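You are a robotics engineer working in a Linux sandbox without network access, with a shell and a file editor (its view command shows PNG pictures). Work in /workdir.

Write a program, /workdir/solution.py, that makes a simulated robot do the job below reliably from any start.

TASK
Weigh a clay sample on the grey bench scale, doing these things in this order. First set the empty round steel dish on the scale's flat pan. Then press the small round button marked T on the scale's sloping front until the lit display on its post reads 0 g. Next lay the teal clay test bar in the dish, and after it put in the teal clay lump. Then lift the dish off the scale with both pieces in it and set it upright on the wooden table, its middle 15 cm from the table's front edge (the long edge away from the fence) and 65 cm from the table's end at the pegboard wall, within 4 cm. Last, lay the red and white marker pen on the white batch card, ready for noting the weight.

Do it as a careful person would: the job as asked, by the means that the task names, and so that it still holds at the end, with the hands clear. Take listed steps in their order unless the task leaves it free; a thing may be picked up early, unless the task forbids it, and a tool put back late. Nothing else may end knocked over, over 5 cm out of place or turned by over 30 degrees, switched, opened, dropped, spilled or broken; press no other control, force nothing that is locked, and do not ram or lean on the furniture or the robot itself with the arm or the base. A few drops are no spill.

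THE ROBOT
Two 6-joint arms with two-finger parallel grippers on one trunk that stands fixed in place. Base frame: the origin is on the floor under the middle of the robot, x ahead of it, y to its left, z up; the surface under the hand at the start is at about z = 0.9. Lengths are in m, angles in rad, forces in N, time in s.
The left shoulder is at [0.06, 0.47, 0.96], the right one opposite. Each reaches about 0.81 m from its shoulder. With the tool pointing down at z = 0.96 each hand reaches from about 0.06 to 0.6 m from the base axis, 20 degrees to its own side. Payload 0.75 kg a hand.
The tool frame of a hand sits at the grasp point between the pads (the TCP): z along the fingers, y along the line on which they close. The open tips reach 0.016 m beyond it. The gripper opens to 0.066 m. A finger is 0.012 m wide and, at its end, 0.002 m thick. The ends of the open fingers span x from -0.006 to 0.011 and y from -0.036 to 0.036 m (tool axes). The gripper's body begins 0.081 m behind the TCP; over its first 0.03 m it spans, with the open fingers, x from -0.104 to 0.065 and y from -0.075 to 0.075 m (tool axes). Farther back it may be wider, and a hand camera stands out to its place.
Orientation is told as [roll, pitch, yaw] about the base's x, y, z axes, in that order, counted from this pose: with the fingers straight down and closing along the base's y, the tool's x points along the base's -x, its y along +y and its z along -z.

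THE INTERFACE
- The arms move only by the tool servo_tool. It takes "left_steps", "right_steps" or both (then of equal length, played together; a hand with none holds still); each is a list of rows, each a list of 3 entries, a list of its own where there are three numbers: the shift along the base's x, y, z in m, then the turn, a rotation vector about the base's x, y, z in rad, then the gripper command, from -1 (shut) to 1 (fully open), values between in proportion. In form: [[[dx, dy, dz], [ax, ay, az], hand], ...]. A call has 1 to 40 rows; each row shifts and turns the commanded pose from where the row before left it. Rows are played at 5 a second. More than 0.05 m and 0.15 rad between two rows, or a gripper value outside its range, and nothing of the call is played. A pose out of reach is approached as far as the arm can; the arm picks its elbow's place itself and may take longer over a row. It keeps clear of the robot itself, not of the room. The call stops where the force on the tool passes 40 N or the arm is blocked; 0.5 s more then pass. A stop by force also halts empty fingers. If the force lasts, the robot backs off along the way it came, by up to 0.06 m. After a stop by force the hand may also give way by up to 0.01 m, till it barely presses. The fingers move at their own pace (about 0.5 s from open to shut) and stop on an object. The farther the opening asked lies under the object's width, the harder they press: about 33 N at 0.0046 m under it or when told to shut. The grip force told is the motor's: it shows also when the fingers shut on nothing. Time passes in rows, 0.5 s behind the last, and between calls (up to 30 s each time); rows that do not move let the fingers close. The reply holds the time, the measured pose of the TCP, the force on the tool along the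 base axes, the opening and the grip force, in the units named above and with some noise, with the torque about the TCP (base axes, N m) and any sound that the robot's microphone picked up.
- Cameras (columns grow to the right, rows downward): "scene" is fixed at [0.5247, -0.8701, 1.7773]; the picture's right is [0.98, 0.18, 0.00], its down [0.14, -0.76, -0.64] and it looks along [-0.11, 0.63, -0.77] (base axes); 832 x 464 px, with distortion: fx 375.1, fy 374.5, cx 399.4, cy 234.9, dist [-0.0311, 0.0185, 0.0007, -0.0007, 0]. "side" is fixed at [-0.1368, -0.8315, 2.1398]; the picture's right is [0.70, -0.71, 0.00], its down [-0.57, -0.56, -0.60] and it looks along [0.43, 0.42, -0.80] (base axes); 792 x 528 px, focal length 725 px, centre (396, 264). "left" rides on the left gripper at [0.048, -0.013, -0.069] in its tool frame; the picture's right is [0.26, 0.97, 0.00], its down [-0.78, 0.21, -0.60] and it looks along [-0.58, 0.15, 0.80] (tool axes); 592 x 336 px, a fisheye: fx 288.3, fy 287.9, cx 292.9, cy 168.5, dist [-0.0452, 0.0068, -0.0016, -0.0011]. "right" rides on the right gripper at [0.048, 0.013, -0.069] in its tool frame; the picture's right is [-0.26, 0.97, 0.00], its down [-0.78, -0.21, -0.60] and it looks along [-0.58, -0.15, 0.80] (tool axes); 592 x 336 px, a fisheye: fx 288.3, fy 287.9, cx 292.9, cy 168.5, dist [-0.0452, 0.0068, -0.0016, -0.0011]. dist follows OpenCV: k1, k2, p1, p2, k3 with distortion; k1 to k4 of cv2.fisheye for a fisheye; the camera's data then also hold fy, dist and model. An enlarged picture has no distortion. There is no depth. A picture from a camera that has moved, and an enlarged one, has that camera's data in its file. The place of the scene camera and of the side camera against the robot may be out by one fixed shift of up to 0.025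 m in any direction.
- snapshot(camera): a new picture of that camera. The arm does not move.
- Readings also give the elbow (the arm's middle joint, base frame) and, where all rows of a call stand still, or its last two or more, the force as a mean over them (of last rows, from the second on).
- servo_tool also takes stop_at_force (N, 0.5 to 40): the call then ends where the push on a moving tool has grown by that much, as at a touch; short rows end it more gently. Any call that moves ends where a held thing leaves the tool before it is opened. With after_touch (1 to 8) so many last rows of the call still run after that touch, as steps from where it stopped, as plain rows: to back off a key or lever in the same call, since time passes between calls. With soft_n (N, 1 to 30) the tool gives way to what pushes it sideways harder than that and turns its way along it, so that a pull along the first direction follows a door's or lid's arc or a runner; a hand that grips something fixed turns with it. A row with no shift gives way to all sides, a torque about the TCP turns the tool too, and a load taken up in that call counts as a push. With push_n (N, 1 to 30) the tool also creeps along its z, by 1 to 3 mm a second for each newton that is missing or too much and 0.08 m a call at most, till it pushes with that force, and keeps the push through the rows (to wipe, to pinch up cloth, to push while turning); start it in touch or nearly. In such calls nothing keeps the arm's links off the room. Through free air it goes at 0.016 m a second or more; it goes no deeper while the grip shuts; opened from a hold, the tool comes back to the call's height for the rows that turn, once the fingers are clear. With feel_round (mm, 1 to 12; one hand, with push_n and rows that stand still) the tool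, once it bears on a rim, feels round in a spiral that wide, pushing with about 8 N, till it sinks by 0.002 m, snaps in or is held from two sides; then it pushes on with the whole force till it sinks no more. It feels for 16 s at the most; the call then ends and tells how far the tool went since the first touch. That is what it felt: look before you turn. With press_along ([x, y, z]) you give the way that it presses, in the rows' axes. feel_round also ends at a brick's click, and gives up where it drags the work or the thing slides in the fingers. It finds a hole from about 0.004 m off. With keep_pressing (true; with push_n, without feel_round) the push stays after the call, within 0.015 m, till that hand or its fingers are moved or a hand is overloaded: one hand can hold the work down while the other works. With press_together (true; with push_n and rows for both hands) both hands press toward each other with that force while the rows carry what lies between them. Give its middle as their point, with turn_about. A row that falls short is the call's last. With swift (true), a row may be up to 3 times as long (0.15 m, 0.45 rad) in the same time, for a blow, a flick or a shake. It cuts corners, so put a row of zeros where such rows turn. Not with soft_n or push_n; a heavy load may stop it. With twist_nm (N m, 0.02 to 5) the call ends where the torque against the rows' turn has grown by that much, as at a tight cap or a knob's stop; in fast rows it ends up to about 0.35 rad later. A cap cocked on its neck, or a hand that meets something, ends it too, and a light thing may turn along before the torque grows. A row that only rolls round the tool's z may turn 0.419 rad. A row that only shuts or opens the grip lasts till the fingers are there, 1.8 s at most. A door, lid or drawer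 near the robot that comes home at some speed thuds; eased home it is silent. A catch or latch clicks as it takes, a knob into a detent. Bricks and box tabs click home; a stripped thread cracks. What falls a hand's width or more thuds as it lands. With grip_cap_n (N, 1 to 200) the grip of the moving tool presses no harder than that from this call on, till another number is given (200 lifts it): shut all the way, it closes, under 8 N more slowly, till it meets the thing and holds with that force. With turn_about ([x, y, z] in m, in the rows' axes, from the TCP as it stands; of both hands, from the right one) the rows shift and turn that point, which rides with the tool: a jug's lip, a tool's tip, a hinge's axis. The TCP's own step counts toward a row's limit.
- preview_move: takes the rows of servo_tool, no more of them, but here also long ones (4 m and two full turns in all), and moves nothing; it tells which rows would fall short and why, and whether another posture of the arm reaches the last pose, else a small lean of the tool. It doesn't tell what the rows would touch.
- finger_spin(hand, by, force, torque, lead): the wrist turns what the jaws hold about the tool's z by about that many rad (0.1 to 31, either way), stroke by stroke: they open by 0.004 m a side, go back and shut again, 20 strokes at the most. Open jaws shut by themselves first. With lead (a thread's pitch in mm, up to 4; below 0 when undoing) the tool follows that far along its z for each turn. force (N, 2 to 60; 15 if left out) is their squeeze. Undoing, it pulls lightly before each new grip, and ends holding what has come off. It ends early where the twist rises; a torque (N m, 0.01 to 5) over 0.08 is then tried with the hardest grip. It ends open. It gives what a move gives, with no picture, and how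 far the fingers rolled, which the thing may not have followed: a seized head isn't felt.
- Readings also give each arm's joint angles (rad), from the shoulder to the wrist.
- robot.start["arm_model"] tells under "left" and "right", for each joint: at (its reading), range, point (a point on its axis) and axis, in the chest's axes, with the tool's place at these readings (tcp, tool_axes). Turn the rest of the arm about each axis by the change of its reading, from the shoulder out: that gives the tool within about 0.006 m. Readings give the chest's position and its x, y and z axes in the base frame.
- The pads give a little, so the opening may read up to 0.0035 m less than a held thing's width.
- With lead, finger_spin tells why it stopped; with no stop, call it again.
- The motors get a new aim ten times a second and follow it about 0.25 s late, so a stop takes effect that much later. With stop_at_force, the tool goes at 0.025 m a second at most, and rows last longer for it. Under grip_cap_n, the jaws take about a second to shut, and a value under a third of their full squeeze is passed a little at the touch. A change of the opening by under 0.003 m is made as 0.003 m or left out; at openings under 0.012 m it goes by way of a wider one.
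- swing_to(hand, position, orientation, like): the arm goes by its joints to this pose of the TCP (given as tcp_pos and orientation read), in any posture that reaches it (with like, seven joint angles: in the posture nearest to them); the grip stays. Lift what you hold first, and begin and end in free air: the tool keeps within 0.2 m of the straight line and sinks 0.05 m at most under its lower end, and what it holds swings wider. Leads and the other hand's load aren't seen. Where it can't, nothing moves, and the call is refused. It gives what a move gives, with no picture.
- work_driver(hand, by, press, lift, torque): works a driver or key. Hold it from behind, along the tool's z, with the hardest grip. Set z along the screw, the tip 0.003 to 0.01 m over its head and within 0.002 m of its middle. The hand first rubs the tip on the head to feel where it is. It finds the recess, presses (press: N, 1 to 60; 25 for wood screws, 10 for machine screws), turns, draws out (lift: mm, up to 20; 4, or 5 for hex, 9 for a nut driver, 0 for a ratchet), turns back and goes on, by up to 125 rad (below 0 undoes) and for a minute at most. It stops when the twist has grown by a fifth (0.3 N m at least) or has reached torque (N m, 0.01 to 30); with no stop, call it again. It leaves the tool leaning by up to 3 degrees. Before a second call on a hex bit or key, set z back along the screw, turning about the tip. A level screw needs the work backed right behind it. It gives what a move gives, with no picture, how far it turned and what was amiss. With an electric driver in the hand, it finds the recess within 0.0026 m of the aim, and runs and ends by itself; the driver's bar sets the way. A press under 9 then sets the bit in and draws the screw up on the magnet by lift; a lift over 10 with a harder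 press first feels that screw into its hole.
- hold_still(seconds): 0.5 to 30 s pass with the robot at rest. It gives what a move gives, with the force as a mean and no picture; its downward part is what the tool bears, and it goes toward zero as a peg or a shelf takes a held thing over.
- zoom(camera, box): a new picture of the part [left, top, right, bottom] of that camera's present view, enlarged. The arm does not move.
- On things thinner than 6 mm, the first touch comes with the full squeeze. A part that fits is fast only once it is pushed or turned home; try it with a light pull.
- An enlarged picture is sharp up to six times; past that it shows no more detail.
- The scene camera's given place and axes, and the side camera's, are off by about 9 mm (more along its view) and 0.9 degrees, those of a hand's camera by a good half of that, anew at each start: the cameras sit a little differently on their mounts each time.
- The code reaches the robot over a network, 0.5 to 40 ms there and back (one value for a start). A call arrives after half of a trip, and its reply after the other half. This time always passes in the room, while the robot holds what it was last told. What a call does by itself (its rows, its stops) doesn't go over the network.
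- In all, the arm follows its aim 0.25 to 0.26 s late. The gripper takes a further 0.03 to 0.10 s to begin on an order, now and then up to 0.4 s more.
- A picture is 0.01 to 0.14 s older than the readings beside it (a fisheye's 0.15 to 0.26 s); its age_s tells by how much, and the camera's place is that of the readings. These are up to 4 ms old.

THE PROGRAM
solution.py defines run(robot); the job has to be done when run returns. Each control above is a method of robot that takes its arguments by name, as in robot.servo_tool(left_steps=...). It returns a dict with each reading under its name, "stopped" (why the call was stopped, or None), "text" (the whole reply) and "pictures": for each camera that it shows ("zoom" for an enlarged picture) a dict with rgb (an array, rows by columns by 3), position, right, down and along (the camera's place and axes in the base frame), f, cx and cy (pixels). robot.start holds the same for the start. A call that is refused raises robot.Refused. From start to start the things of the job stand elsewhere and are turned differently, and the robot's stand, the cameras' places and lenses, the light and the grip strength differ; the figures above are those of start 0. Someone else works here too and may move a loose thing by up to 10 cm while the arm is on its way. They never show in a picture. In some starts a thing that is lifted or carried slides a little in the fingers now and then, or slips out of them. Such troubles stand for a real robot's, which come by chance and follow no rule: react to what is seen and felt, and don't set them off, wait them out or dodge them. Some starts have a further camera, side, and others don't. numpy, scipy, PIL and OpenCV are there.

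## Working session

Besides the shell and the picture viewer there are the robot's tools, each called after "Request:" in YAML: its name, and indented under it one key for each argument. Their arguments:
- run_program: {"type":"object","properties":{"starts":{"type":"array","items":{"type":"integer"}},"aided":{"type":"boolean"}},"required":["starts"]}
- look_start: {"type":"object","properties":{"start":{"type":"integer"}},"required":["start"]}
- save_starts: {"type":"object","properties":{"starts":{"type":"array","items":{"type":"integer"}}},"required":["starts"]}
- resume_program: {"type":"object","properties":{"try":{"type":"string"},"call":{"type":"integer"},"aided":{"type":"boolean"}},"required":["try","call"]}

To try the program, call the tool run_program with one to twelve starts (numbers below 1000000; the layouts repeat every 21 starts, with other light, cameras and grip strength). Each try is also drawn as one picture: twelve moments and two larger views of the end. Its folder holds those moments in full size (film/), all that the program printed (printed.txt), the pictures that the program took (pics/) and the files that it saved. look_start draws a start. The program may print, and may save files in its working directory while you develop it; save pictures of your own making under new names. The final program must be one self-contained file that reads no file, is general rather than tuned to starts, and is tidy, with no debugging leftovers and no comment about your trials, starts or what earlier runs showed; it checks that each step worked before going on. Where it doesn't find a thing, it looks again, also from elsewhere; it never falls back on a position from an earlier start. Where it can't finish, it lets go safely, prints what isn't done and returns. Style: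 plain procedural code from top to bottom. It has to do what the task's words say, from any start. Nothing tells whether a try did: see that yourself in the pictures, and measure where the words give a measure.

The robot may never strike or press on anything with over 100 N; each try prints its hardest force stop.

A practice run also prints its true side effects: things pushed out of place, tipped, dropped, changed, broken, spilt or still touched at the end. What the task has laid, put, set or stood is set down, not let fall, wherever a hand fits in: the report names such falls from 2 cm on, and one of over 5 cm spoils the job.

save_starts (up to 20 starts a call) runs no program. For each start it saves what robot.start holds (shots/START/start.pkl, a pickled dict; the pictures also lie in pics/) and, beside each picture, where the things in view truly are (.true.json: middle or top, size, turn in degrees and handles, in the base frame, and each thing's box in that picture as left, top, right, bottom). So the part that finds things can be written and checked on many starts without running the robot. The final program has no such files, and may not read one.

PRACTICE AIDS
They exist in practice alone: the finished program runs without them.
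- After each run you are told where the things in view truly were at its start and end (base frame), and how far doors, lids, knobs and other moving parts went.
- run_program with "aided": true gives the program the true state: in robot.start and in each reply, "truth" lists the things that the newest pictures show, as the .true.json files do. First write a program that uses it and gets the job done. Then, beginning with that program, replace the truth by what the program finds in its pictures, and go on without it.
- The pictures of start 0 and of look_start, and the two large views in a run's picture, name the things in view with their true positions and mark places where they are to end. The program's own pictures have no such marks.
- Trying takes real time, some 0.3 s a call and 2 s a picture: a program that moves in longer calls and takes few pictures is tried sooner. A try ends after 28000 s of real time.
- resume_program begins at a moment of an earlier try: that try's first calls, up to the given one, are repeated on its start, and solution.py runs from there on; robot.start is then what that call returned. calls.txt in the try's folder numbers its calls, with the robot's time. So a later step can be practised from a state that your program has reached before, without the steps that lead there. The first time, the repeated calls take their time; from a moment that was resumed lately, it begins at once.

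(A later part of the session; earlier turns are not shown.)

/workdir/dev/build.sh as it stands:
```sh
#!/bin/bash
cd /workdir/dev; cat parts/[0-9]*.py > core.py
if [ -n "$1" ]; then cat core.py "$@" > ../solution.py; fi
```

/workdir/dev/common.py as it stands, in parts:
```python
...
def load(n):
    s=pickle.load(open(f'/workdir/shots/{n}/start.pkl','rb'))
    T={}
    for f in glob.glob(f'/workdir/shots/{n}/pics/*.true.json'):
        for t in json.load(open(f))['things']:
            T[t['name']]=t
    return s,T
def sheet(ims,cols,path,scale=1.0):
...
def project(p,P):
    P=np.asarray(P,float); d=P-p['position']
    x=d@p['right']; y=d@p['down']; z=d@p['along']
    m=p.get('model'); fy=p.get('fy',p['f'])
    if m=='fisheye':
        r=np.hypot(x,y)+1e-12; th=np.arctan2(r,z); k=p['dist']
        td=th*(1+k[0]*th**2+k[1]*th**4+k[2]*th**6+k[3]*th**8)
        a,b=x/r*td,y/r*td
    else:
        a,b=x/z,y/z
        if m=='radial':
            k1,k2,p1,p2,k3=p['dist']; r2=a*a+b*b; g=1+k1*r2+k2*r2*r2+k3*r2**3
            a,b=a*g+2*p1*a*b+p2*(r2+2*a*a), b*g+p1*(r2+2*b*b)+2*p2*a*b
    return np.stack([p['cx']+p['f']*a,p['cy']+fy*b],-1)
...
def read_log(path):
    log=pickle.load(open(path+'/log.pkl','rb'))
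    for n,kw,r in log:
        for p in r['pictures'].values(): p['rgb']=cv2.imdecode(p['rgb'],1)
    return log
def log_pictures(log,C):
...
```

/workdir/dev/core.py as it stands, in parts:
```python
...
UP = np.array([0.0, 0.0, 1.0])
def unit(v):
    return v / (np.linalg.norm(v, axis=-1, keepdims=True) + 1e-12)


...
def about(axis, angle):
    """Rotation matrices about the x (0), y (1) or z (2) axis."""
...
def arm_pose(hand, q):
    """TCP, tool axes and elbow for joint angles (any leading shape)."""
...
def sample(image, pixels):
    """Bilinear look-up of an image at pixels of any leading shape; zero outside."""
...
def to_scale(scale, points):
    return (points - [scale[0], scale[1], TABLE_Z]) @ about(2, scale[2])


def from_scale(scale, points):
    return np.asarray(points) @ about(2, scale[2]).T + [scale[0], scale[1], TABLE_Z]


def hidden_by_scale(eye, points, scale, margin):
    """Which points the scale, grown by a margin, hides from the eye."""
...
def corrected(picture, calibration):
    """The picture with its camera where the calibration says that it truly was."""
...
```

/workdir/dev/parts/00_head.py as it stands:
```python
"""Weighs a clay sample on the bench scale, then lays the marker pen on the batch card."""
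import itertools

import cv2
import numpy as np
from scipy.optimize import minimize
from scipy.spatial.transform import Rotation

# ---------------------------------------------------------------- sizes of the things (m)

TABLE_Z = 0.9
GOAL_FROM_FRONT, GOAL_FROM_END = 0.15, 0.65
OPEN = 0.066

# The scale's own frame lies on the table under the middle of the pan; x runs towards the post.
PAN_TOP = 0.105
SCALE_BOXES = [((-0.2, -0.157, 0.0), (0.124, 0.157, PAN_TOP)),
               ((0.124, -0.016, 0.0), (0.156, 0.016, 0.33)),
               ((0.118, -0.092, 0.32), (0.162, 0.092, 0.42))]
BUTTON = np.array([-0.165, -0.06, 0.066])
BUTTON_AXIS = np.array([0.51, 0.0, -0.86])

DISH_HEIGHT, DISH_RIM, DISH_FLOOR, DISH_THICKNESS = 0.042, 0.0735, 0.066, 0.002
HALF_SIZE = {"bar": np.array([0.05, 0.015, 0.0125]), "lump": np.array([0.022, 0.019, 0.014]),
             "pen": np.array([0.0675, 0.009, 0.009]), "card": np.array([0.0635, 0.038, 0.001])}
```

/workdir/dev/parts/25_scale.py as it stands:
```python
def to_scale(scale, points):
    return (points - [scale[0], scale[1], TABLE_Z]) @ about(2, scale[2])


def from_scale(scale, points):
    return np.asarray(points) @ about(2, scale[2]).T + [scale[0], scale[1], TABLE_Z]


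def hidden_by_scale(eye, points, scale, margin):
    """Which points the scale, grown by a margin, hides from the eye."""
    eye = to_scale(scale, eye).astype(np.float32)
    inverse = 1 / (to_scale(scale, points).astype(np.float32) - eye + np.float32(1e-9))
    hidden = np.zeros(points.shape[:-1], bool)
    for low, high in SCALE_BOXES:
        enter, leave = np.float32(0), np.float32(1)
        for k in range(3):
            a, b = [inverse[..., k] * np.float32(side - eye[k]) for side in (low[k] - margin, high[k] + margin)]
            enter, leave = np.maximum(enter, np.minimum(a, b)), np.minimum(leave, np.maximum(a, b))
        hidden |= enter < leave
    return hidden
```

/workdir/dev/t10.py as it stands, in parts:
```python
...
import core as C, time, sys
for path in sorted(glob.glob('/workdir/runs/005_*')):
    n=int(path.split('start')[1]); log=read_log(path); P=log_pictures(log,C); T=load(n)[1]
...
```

View /workdir/start0/pics/000_scene.png

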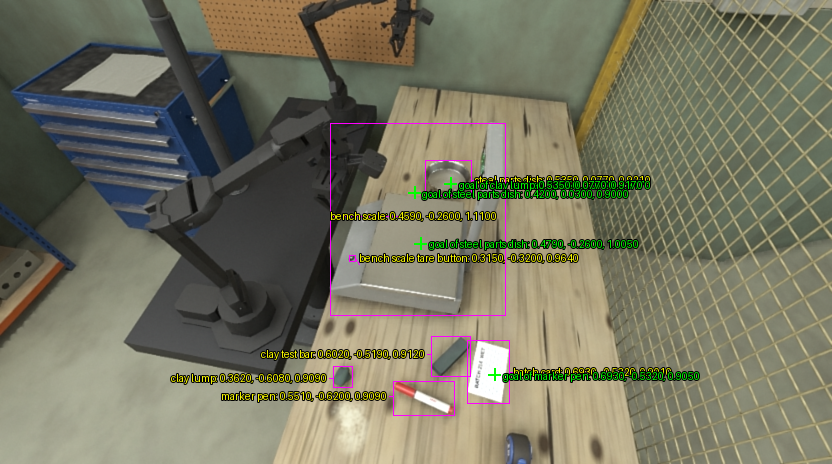

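```bash
cd /workdir/dev; cat > t11.py <<'E'
from common import *
for n in range(21):
    s,T=load(n)
    if n==0:
        for k,v in T.items(): print(k,{a:b for a,b in v.items() if a not in('name','box')})
    g=lambda k,key='centre':np.array(T[k].get(key,T[k].get('top')))[:2] if k in T else np.array([np.nan]*2)
    tn=lambda k: T[k].get('turn',np.nan) if k in T else np.nan
    tb=g('side table','top')
    names=[k for k in T]
    pen=[k for k in T if 'marker' in k or 'pen' in k.split()][:1]; card=[k for k in T if 'card' in k][:1]; lump=[k for k in T if 'lump' in k][:1]; tape=[k for k in T if 'tape' in k][:1]
    print(n,'pan',g('bench scale pan','top'),'dish',g('steel parts dish'),'bar',g('clay test bar'),'lump',g(lump[0]) if lump else None,'pen',g(pen[0]) if pen else None,'card',g(card[0]) if card else None,'tape',g(tape[0]) if tape else None,'goal',np.array([tb[0]-0.365+0.15,tb[1]+0.8-0.65]))
E
python3 t11.py
```

```text
steel parts dish {'centre': [0.535, 0.077, 0.921], 'size': [0.15, 0.146, 0.042], 'yaw': -141.0, 'tilt': 0, 'foot_top_z': [0.9, 0.942]}
bench scale pan {'top': [0.479, -0.26, 1.005], 'size': [0.296, 0.22], 'yaw': -90.0}
bench scale tare button {'centre': [0.315, -0.32, 0.964], 'handles': [[0.315, -0.32, 0.966]], 'moves': 'slides', 'axis': [0.51, 0.0, -0.86], 'now': -0.0, 'shut_open': [0.0, 0.002]}
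clay test bar {'centre': [0.602, -0.519, 0.912], 'size': [0.1, 0.03, 0.025], 'yaw': 53.0, 'tilt': 0, 'foot_top_z': [0.9, 0.925]}
clay lump {'centre': [0.362, -0.608, 0.909], 'size': [0.045, 0.038, 0.028], 'yaw': -121.0, 'tilt': 22, 'foot_top_z': [0.886, 0.932]}
marker pen {'centre': [0.551, -0.62, 0.909], 'size': [0.135, 0.02, 0.018], 'yaw': 166.0, 'tilt': 0, 'foot_top_z': [0.9, 0.918]}
batch card {'centre': [0.693, -0.532, 0.901], 'size': [0.127, 0.076, 0.002], 'yaw': 83.0, 'tilt': 0, 'foot_top_z': [0.9, 0.902]}
bench scale {'centre': [0.459, -0.26, 1.11], 'size': [0.32, 0.36, 0.42], 'yaw': -90.0, 'tilt': 0, 'foot_top_z': [0.9, 1.32]}
0 pan [ 0.479 -0.26 ] dish [0.535 0.077] bar [ 0.602 -0.519] lump [ 0.362 -0.608] pen [ 0.551 -0.62 ] card [ 0.693 -0.532] tape None goal [nan nan]
1 pan [ 0.542 -0.11 ] dish [0.633 0.264] bar [ 0.537 -0.373] lump [ 0.375 -0.33 ] pen [ 0.45  -0.507] card [ 0.789 -0.434] tape None goal [0.37 0.18]
2 pan [ 0.51  -0.218] dish [0.551 0.144] bar [ 0.574 -0.45 ] lump [ 0.37  -0.484] pen [ 0.41 -0.57] card [ 0.726 -0.532] tape None goal [0.37 0.18]
3 pan [ 0.51  -0.114] dish [0.656 0.272] bar [ 0.548 -0.368] lump [ 0.47  -0.329] pen [ 0.416 -0.495] card [ 0.74  -0.409] tape None goal [nan nan]
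4 pan [ 0.671 -0.06 ] dish [0.734 0.309] bar [ 0.668 -0.298] lump [ 0.525 -0.34 ] pen [ 0.59  -0.515] card [ 0.806 -0.381] tape None goal [0.42 0.23]
5 pan [ 0.591 -0.16 ] dish [0.656 0.178] bar [ 0.642 -0.423] lump [ 0.471 -0.379] pen [ 0.644 -0.518] card [ 0.796 -0.438] tape None goal [nan nan]
6 pan [ 0.56  -0.071] dish [0.596 0.263] bar [ 0.545 -0.352] lump [ 0.396 -0.327] pen [ 0.492 -0.486] card [ 0.78  -0.333] tape None goal [0.42 0.28]
7 pan [ 0.614 -0.01 ] dish [0.744 0.254] bar [ 0.585 -0.237] lump [ 0.487 -0.372] pen [ 0.587 -0.465] card [ 0.771 -0.359] tape None goal [nan nan]
8 pan [ 0.51  -0.066] dish [0.546 0.269] bar [ 0.52  -0.296] lump [ 0.458 -0.293] pen [ 0.559 -0.429] card [ 0.676 -0.337] tape None goal [nan nan]
9 pan [ 0.51  -0.067] dish [0.621 0.269] bar [ 0.49  -0.288] lump [ 0.382 -0.298] pen [ 0.489 -0.516] card [ 0.643 -0.477] tape None goal [nan nan]
10 pan [ 0.568 -0.01 ] dish [0.719 0.363] bar [ 0.565 -0.288] lump [ 0.46  -0.226] pen [ 0.556 -0.416] card [ 0.711 -0.318] tape None goal [0.37 0.28]
11 pan [ 0.56  -0.124] dish [0.64  0.155] bar [ 0.561 -0.367] lump [ 0.333 -0.329] pen [ 0.69  -0.429] card [ 0.819 -0.416] tape None goal [nan nan]
12 pan [0.51  0.028] dish [0.547 0.346] bar [ 0.392 -0.215] lump [ 0.413 -0.328] pen [ 0.549 -0.365] card [ 0.778 -0.209] tape None goal [nan nan]
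13 pan [ 0.555 -0.01 ] dish [0.676 0.277] bar [ 0.564 -0.27 ] lump [ 0.438 -0.274] pen [ 0.597 -0.44 ] card [ 0.772 -0.267] tape None goal [nan nan]
14 pan [ 0.646 -0.11 ] dish [0.665 0.23 ] bar [ 0.626 -0.345] lump [ 0.517 -0.46 ] pen [ 0.63  -0.524] card [ 0.721 -0.463] tape None goal [nan nan]
15 pan [0.449 0.04 ] dish [0.469 0.446] bar [ 0.464 -0.236] lump [ 0.316 -0.195] pen [ 0.395 -0.381] card [ 0.653 -0.226] tape None goal [nan nan]
16 pan [ 0.61  -0.041] dish [0.761 0.229] bar [ 0.641 -0.386] lump [ 0.428 -0.275] pen [ 0.528 -0.473] card [ 0.795 -0.373] tape None goal [nan nan]
17 pan [ 0.621 -0.06 ] dish [0.755 0.325] bar [ 0.581 -0.398] lump [ 0.543 -0.275] pen [ 0.7 -0.5] card [ 0.805 -0.32 ] tape None goal [nan nan]
18 pan [ 0.584 -0.01 ] dish [0.729 0.332] bar [ 0.576 -0.234] lump [ 0.481 -0.243] pen [ 0.473 -0.388] card [ 0.756 -0.345] tape None goal [0.37 0.28]
19 pan [ 0.56  -0.149] dish [0.591 0.177] bar [ 0.515 -0.38 ] lump [ 0.339 -0.397] pen [ 0.439 -0.529] card [ 0.709 -0.526] tape None goal [0.42 0.33]
20 pan [ 0.56  -0.275] dish [0.682 0.055] bar [ 0.557 -0.575] lump [ 0.427 -0.569] pen [ 0.484 -0.692] card [ 0.68  -0.651] tape None goal [0.42 0.13]
```

```bash
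cd /workdir/dev; cat > t12.py <<'E'
from common import *
import core as C
ims=[]
for n in (1,10,22):
    path=f'/workdir/runs/005_start{n}'; log=read_log(path); P=log_pictures(log,C); T=load(n)[1]; cal=pickle.load(open(path+'/cal.pkl','rb'))
    Z=[p for p in P if p['kind']=='zoom'][:6]
    for p in (Z[2],Z[5]):
        ims.append(p['rgb'])
sheet(ims,2,'/workdir/view/a.png')
E
python3 t12.py
```

```text
(no output)
```

View /workdir/view/a.png

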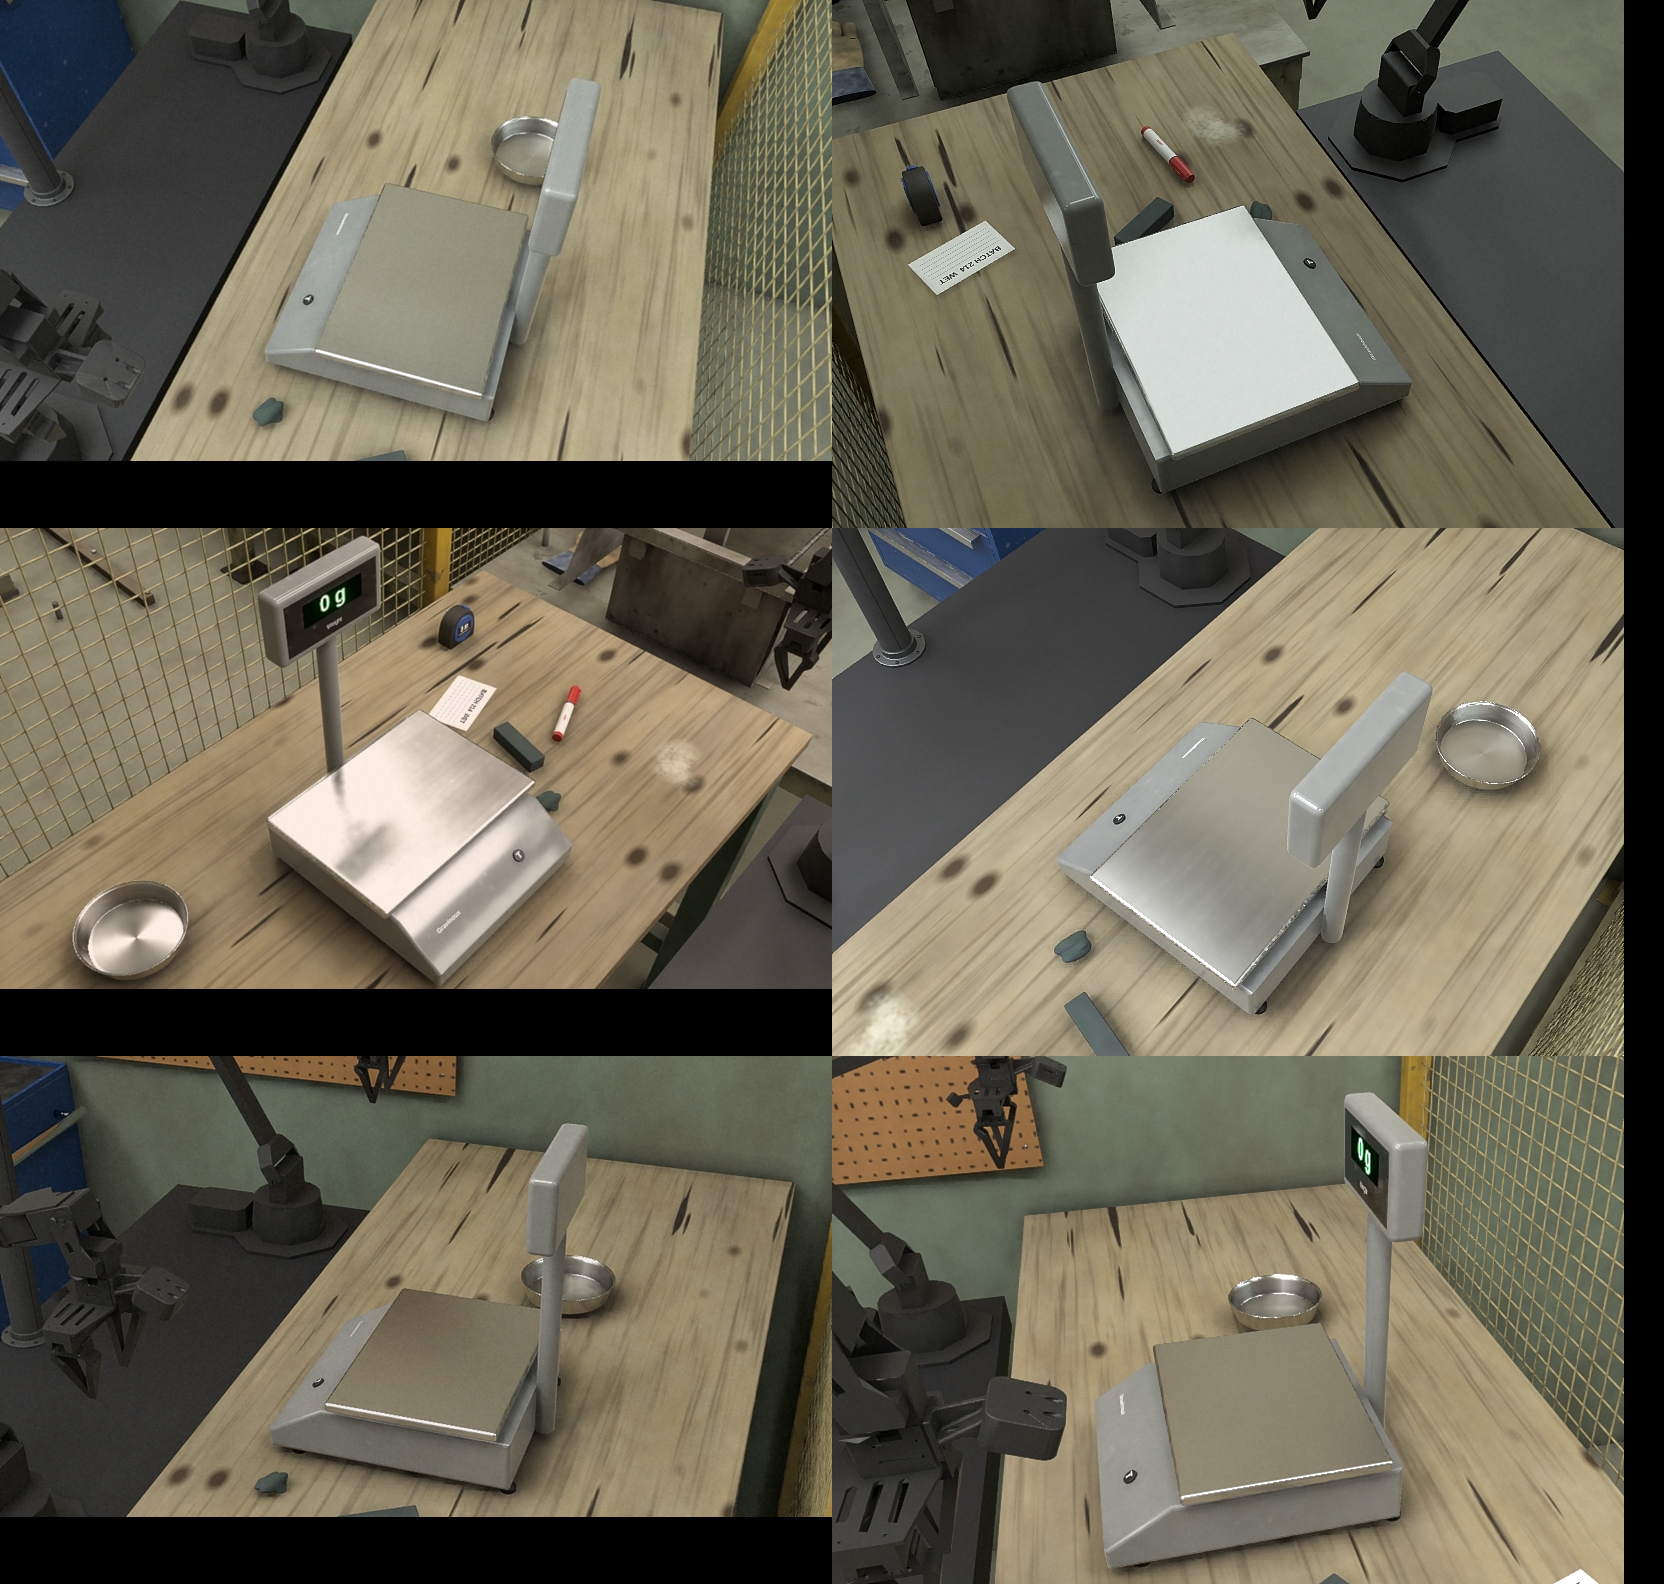

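```bash
cd /workdir/dev; cat > parts/22_edges.py <<'E'
def edge_field(picture, blur):
    """The edges of a picture as vectors of at most unit length, at twice their normal's angle."""
    key = ("edges", blur)
    if key not in picture["cache"]:
        level = cv2.GaussianBlur(np.log(picture["rgb"].astype(np.float32) + 20), (0, 0), 0.9)
        gy, gx = np.gradient(level, axis=(0, 1))
        field = np.dstack([(gx * gx - gy * gy).mean(-1), (2 * gx * gy).mean(-1)])
        field /= np.linalg.norm(field, axis=-1, keepdims=True) + 0.03 ** 2
        picture["cache"][key] = cv2.GaussianBlur(field, (0, 0), blur)
    return picture["cache"][key]


def edge_fit(picture, points, tangents, blur):
    """How well each point of an outline lies on an edge that runs its way (-1 to 1)."""
    pixels = project(picture, points)
    dx, dy = np.moveaxis(unit(project(picture, points + 1e-3 * tangents) - pixels), -1, 0)
    field = sample(edge_field(picture, blur), pixels)
    return field[..., 0] * (dy * dy - dx * dx) - field[..., 1] * 2 * dx * dy


def outline(lines, spacing):
    """Evenly spaced points and their tangents along polylines."""
    points, tangents = [], []
    for line in lines:
        for a, b in zip(np.array(line[:-1], float), np.array(line[1:], float)):
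            count = max(int(np.linalg.norm(b - a) / spacing), 2)
            points += list(a + (np.arange(count)[:, None] + 0.5) / count * (b - a))
            tangents += [unit(b - a)] * count
    return np.array(points), np.array(tangents)


def rectangle(x0, x1, y0, y1, z):
    return [(x0, y0, z), (x1, y0, z), (x1, y1, z), (x0, y1, z), (x0, y0, z)]


def box_lines(low, high):
    bottom, top = [rectangle(low[0], high[0], low[1], high[1], z) for z in (low[2], high[2])]
    return [bottom, top] + list(zip(bottom[:4], top[:4]))


def posed(poses, points):
    """Points of a thing's own frame for many poses (x, y, z, yaw) of that thing."""
    return poses[..., None, :3] + points @ np.swapaxes(about(2, poses[..., 3]), -1, -2)


def pose_grid(*ranges):
    return np.stack(np.meshgrid(*ranges, indexing="ij"), -1).reshape(-1, len(ranges))


def best_near(score, pose, steps, rounds):
    """Climbs to the best score of many poses at once, on ever finer grids round a pose."""
    for _ in range(rounds):
        poses = pose + pose_grid(*[np.arange(-2, 3) * step if step else [0.0] for step in steps])
        scores = score(poses)
        pose, steps = poses[scores.argmax()], np.array(steps) * 0.6
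    return pose, scores.max()


E
cat > t13.py <<'E'
from common import *
import core as C
pics=[]
for path in sorted(glob.glob('/workdir/runs/005_*')):
    n=int(path.split('start')[1]); log=read_log(path); P=log_pictures(log,C); T=load(n)[1]; cal=pickle.load(open(path+'/cal.pkl','rb'))
    Z=[p for p in P if p['kind']=='zoom'][:6]
    for p in (Z[2],Z[5]):
        p=C.corrected(p,cal); p['cache']={}; p['scale']=np.r_[T['bench scale pan']['top'][:2],0]; p['n']=n; pics.append(p)
par=dict(px0=-0.113,px1=0.11,py=0.152,pz=0.105,bx0=-0.2,bx1=0.12,by=0.155,bz0=0.015,lip=0.04,bz1=0.085,sx=-0.12,dx0=0.12,dx1=0.16,dy=0.09,dz0=0.322,dz1=0.42,post=0.138,pr=0.013)
def edges(p,eye):
    g=type('P',(),p)
    lines=[C.rectangle(g.px0,g.px1,-g.py,g.py,g.pz),C.rectangle(g.bx0,g.bx1,-g.by,g.by,g.bz0)]
    lines+=[[(g.bx0,s*g.by,g.bz0),(g.bx0,s*g.by,g.lip),(g.sx,s*g.by,g.bz1),(g.bx1,s*g.by,g.bz1),(g.bx1,s*g.by,g.bz0)] for s in (-1,1)]
    lines+=[[(g.bx0,-g.by,g.lip),(g.bx0,g.by,g.lip)]]
    lines+=C.box_lines((g.dx0,-g.dy,g.dz0),(g.dx1,g.dy,g.dz1))
    a=np.cross(C.UP,C.unit((eye-[g.post,0,0])*[1,1,0]))*g.pr
    lines+=[[np.array([g.post,0,z])+s*a for z in (0.11,0.3)] for s in (-1,1)]
    return lines
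def pts(p,eye):
    P,Tn=[],[]
    for line in edges(p,eye):
        for a,b in zip(np.array(line[:-1],float),np.array(line[1:],float)):
            P+=list(a+(np.arange(16)[:,None]+.5)/16*(b-a)); Tn+=[C.unit(b-a)]*16
    return np.array(P),np.array(Tn)
for p in pics:
    eye=C.to_scale(p['scale'],p['position']); P,Tn=pts(par,eye)
    p['vis']=~C.hidden_by_scale(p['position'],C.from_scale(p['scale'],P),p['scale'],-0.012); p['off']=np.zeros(4)
def sc(p,par,blur,poses):
    P,Tn=pts(par,C.to_scale(p['scale'],p['position'])); v=p['vis']; base=np.r_[p['scale'][:2],0.9,0]
    return C.edge_fit(p,C.posed(base+poses,P[v]),C.posed(poses*[0,0,0,1],Tn[v]),blur).mean(-1)
for it,blur in enumerate((3,2,1.2)):
    for p in pics: p['off'],s=C.best_near(lambda ps:sc(p,par,blur,ps),np.zeros(4),[0.004,0.004,0,0],5)
    m=np.mean([p['off'] for p in pics],0); print('mean off',m,np.std([p['off'] for p in pics],0))
    for p in pics: p['off']=p['off']-m
    for k in par:
        vals=par[k]+np.arange(-4,5)*0.001*blur/1.5
        s=[np.mean([sc(p,dict(par,**{k:v}),blur,p['off'][None])[0] for p in pics]) for v in vals]
        par[k]=round(float(vals[np.argmax(s)]),4)
    print(par,max(s))
print([(p['n'],np.round(p['off'][:2]*1000)) for p in pics])
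ims=[]
for p in pics[2:6]:
    P,Tn=pts(par,C.to_scale(p['scale'],p['position'])); im=p['rgb'].copy()
    for u in C.project(p,C.from_scale(p['scale'],P[p['vis']])+p['off'][:3]): cv2.circle(im,tuple(int(round(x)) for x in u),1,(255,0,0),-1)
    ims.append(im)
sheet(ims,2,'/workdir/view/a.png')
E
./build.sh; time python3 t13.py
```

```text
mean off [ 0.005 -0.002  0.     0.   ] [0.003 0.006 0.    0.   ]
{'px0': -0.111, 'px1': 0.118, 'py': 0.16, 'pz': 0.101, 'bx0': -0.196, 'bx1': 0.128, 'by': 0.153, 'bz0': 0.013, 'lip': 0.038, 'bz1': 0.085, 'sx': -0.118, 'dx0': 0.128, 'dx1': 0.16, 'dy': 0.086, 'dz0': 0.326, 'dz1': 0.416, 'post': 0.144, 'pr': 0.013} 0.3004612383603613
mean off [ 0.001 -0.002  0.     0.   ] [0.003 0.006 0.    0.   ]
{'px0': -0.111, 'px1': 0.118, 'py': 0.1587, 'pz': 0.0997, 'bx0': -0.196, 'bx1': 0.1333, 'by': 0.1517, 'bz0': 0.0117, 'lip': 0.034, 'bz1': 0.0823, 'sx': -0.1207, 'dx0': 0.128, 'dx1': 0.1613, 'dy': 0.0873, 'dz0': 0.3247, 'dz1': 0.416, 'post': 0.1453, 'pr': 0.013} 0.3716200201551201
mean off [ 0.    -0.001  0.     0.   ] [0.003 0.005 0.    0.   ]
{'px0': -0.111, 'px1': 0.1172, 'py': 0.1587, 'pz': 0.1005, 'bx0': -0.1968, 'bx1': 0.1333, 'by': 0.1509, 'bz0': 0.0117, 'lip': 0.0348, 'bz1': 0.0799, 'sx': -0.1191, 'dx0': 0.1288, 'dx1': 0.1621, 'dy': 0.0881, 'dz0': 0.3239, 'dz1': 0.4152, 'post': 0.1461, 'pr': 0.013} 0.42743353782310195
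[(0, array([-4.,  4.])), (0, array([-2.,  3.])), (1, array([0., 6.])), (1, array([-2.,  1.])), (10, array([ 3., -1.])), (10, array([2., 1.])), (12, array([-1.,  2.])), (12, array([0., 1.])), (15, array([ 5., -3.])), (15, array([ 6., -0.])), (20, array([-3., -0.])), (20, array([-5., -5.])), (22, array([-5.,  6.])), (22, array([-2.,  6.])), (3, array([-2.,  6.])), (3, array([-2.,  6.])), (30, array([7., 5.])), (30, array([2., 2.])), (37, array([-2., -1.])), (37, array([-2., -8.])), (4, array([  5., -12.])), (4, array([5., 4.])), (5, array([ -2., -11.])), (5, array([-1., -9.]))]
real	0m14.569s
user	0m14.067s
sys	0m0.648s
```

View /workdir/view/a.png

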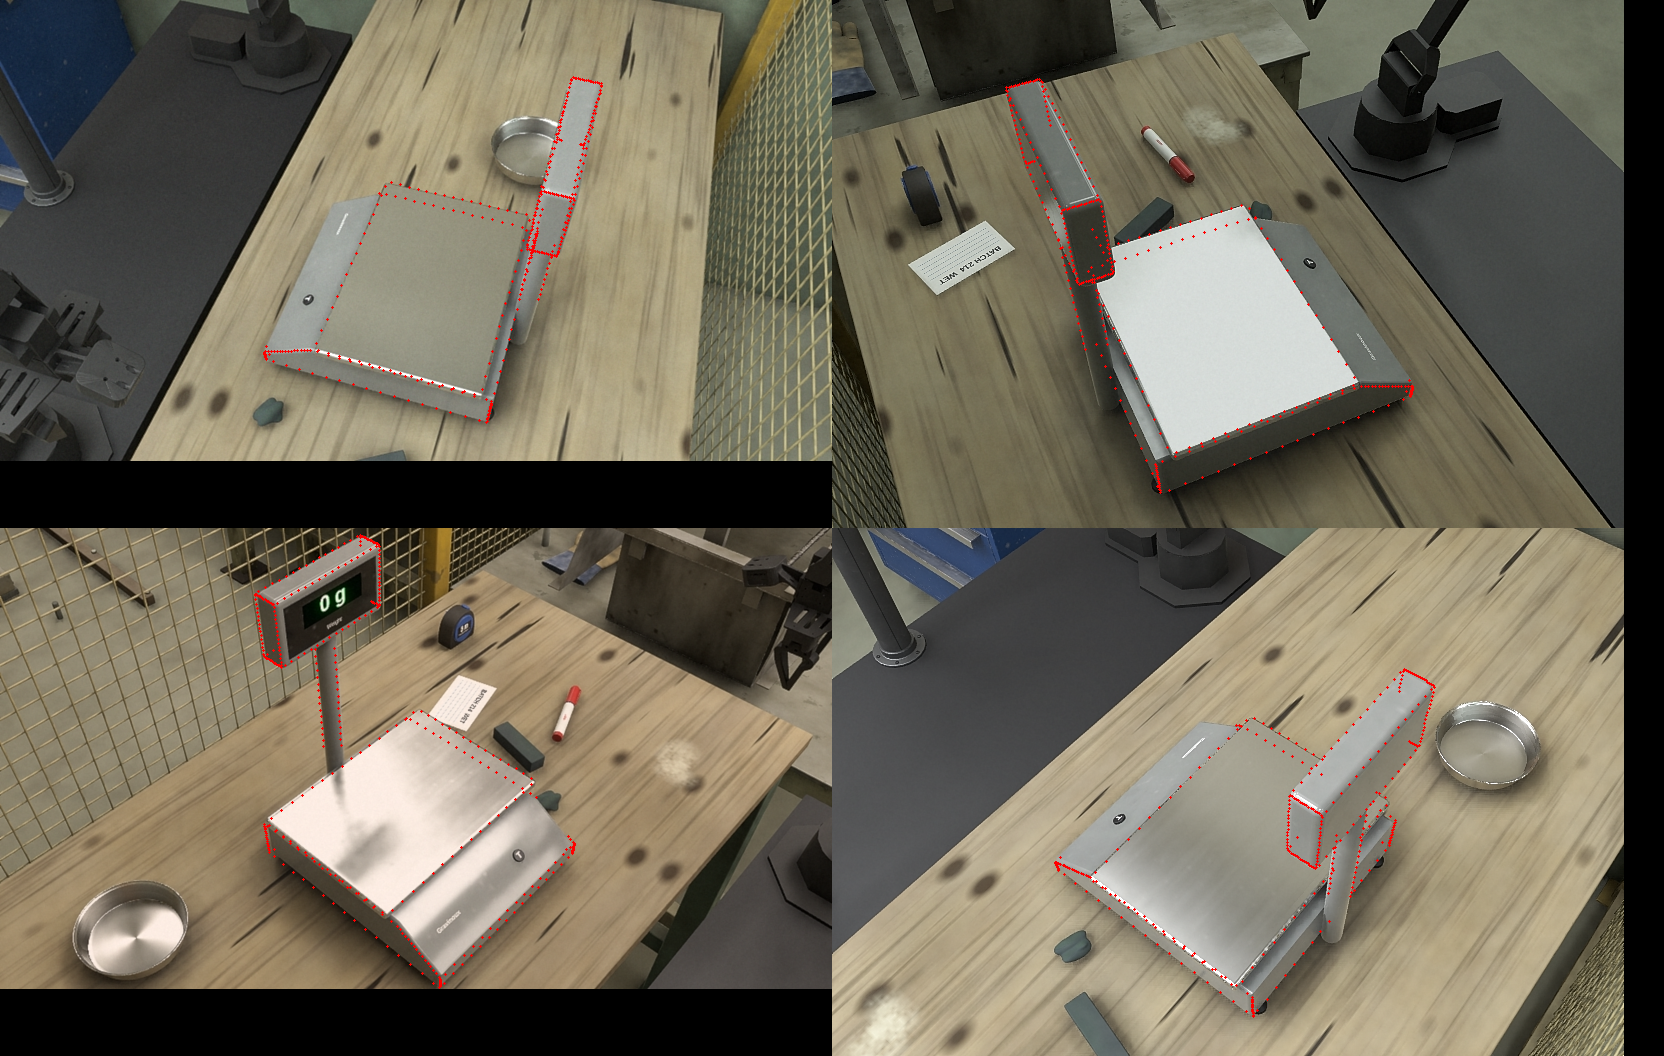

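```bash
cd /workdir/dev; python3 - <<'E'
import re
s=open('parts/00_head.py').read()
s=s.replace('''SCALE_BOXES = [((-0.2, -0.157, 0.0), (0.124, 0.157, PAN_TOP)),
               ((0.124, -0.016, 0.0), (0.156, 0.016, 0.33)),
               ((0.118, -0.092, 0.32), (0.162, 0.092, 0.42))]''','''SCALE_BOXES = [((-0.2, -0.159, 0.0), (0.13, 0.159, PAN_TOP)),
               ((0.128, -0.015, 0.0), (0.158, 0.015, 0.33)),
               ((0.124, -0.09, 0.322), (0.16, 0.09, 0.42))]''')
open('parts/00_head.py','w').write(s)
s=open('parts/20_cam.py').read()
open('parts/20_cam.py','w').write(s)
E
cat >> parts/25_scale.py <<'E'

def scale_outline(eye):
    """The scale's edges, in its own frame, that can be seen from an eye in that frame."""
    lines = [rectangle(-0.114, 0.114, -0.159, 0.159, 0.101), rectangle(-0.2, 0.13, -0.151, 0.151, 0.012),
             [(-0.2, -0.151, 0.035), (-0.2, 0.151, 0.035)]]
    lines += [[(-0.2, y, 0.035), (-0.122, y, 0.08)] for y in (-0.151, 0.151)]
    lines += box_lines((0.126, -0.088, 0.324), (0.159, 0.088, 0.415))
    aside = 0.013 * np.cross(UP, unit((eye - [0.143, 0, 0]) * [1, 1, 0]))
    lines += [[np.array([0.143, 0, z]) + side * aside for z in (0.11, 0.3)] for side in (-1, 1)]
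    points, tangents = outline(lines, 0.02)
    origin = (0, 0, 0)
    seen = ~hidden_by_scale(from_scale(origin, eye), from_scale(origin, points), origin, -0.012)
    return points[seen], tangents[seen]


def scale_score(pictures, scale, blur):
    """A function that scores poses of the scale near a given one."""
    outlines = [scale_outline(to_scale(scale, p["position"])) for p in pictures]

    def score(poses):
        return np.mean([edge_fit(p, posed(poses, points), posed(poses * [0, 0, 0, 1], tangents), blur).mean(-1)
                        for p, (points, tangents) in zip(pictures, outlines)], 0)
    return score


def refine_scale(pictures, scale, step):
    """The pose (x, y, yaw) of the scale near a guess, and how well it fits."""
    pose = np.array([scale[0], scale[1], TABLE_Z, scale[2]])
    for blur, size in ((3.0, step), (1.2, step / 3)):
        pose, fit = best_near(scale_score(pictures, scale, blur), pose, [size, size, 0, 3 * size], 3)
    return pose[[0, 1, 3]], fit


def search_scale(picture):
    """The best pose of the scale anywhere on the table in one picture, and how well it fits."""
    blur = max(0.006 * picture["f"] / np.linalg.norm(picture["position"] - [0.55, 0, 1.0]), 1.5)
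    found = []
    for y in np.arange(-0.6, 0.6, 0.2):
        score = scale_score([picture], (0.6, y + 0.1, 0), blur)
        poses = pose_grid(np.arange(0.33, 0.85, 0.0125), np.arange(y, y + 0.2, 0.0125), [TABLE_Z],
                          np.radians(np.arange(-24, 25, 8)))
        scores = score(poses)
        found += [(scores[k], poses[k, [0, 1, 3]]) for k in np.argsort(-scores)[:3]]
    found.sort(key=lambda f: -f[0])
    return max((refine_scale([picture], scale, 0.008) for _, scale in found[:5]), key=lambda f: f[1])


E
./build.sh
cat > t14.py <<'E'
from common import *
import core as C,time
t=time.time(); R=[]
for n in range(40):
    s,T=load(n); out=[]
    for c in ('scene','side'):
        p=dict(s['pictures'][c],cache={}); sc,fit=C.search_scale(p)
        out+=[*(sc[:2]-T['bench scale pan']['top'][:2])*1000,np.degrees(sc[2]),fit*100]
    R.append(out); 
R=np.array(R); print(np.round(R).astype(int).reshape(20,-1)); print(time.time()-t)
E
python3 t14.py
```

```text
[[-17  12   0  47   5  -9   0  42   0  10   1  42   9   6   0  63]
 [  5 -10   1  41  16  -5   0  43 -14   8   0  44  -4  27   0  47]
 [ -5   1  -1  47   5 -27   0  65  -5  21  -1  48  -9   4   0  45]
 [ 28  -8   0  48   8 -24   0  58   4  17  -1  43   8  13  -1  38]
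 [  2   9   0  52  -2  22  -1  48 -15  -1  -1  42  -9   6   0  56]
 [  9 -10  -1  67 -13  14   0  43  29  27   0  50   2  12   0  45]
 [-24   8   0  51  -3  11   0  43   1  39  -1  37   2 -30   0  49]
 [  0  28   1  46   0  28   0  55   6   0   1  50  -1  24   0  52]
 [ -5 -15   1  52   1   8   0  46 -30   0   1  41   1  17   1  51]
 [ 23  18  -1  50  14   2   1  63   0  -7   1  47  -2 -32   0  59]
 [ 14   1  -1  41  16 -14   0  68   1   7   0  45 -16  -2   0  51]
 [ 10  23   0  51   8   1   0  50  24  -3   0  38  24 -22   0  50]
 [ 13  -9   0  43  10   3   0  42 -23  -5   1  47 -10  27   0  49]
 [ 15 -24   1  47   4  -9  -1  55  -5  -8  -1  41 -12 -25   0  60]
 [ 21  21  -1  52  15   2   1  48   9  27   0  47  20  17   0  38]
 [ -5  24   0  52  11  25  -1  42 -13  17  -1  54  11  33  -1  50]
 [  0  18   0  44 -11  11   0  49  -6  12  -1  46   3 -15   0  55]
 [  5   2   0  46   6 -23   0  61  18   9   0  50  -3  -2   0  61]
 [  3  -2   0  43   9 -10   0  62 -25  16   0  41 -10  12   1  64]
 [ -5   5   0  50  14  12   1  37   2  20  -1  49  18  19   0  38]]
73.36415839195251
```

```bash
cd /workdir/dev; cat > t15.py <<'E'
from common import *
import core as C
ims=[]
for n in (1,10,22):
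    path=f'/workdir/runs/005_start{n}'; log=read_log(path); P=log_pictures(log,C)
    for h in ('left','right'):
        H=[p for p in P if p['camera']==h and p['kind']=='snapshot']
        im=np.median([p['rgb'] for p in H],0).astype(np.uint8)
        if n==1: print(h,H[0]['rgb'].shape,H[0]['f'],H[0]['reply'][h+'_width'])
        im=cv2.resize(im[40:300,100:500],None,fx=2,fy=2,interpolation=cv2.INTER_CUBIC)
        p=H[0]; r=p['reply']; tcp,ax,_=C.arm_pose(h,p['joints'])
        for x in (-0.006,0.011):
            for y in (-0.036,-0.033,0.033,0.036):
                u=(C.project(p,tcp+ax@[x,y,0.016])-[100,40]+0.5)*2-0.5
                cv2.circle(im,tuple(int(round(v)) for v in u),2,(255,0,0) if x<0 else (0,255,0),-1)
        ims.append(im)
sheet(ims,2,'/workdir/view/a.png')
E
python3 t15.py
```

```text
left (336, 592, 3) 288.3 0.066
right (336, 592, 3) 288.3 0.066
```

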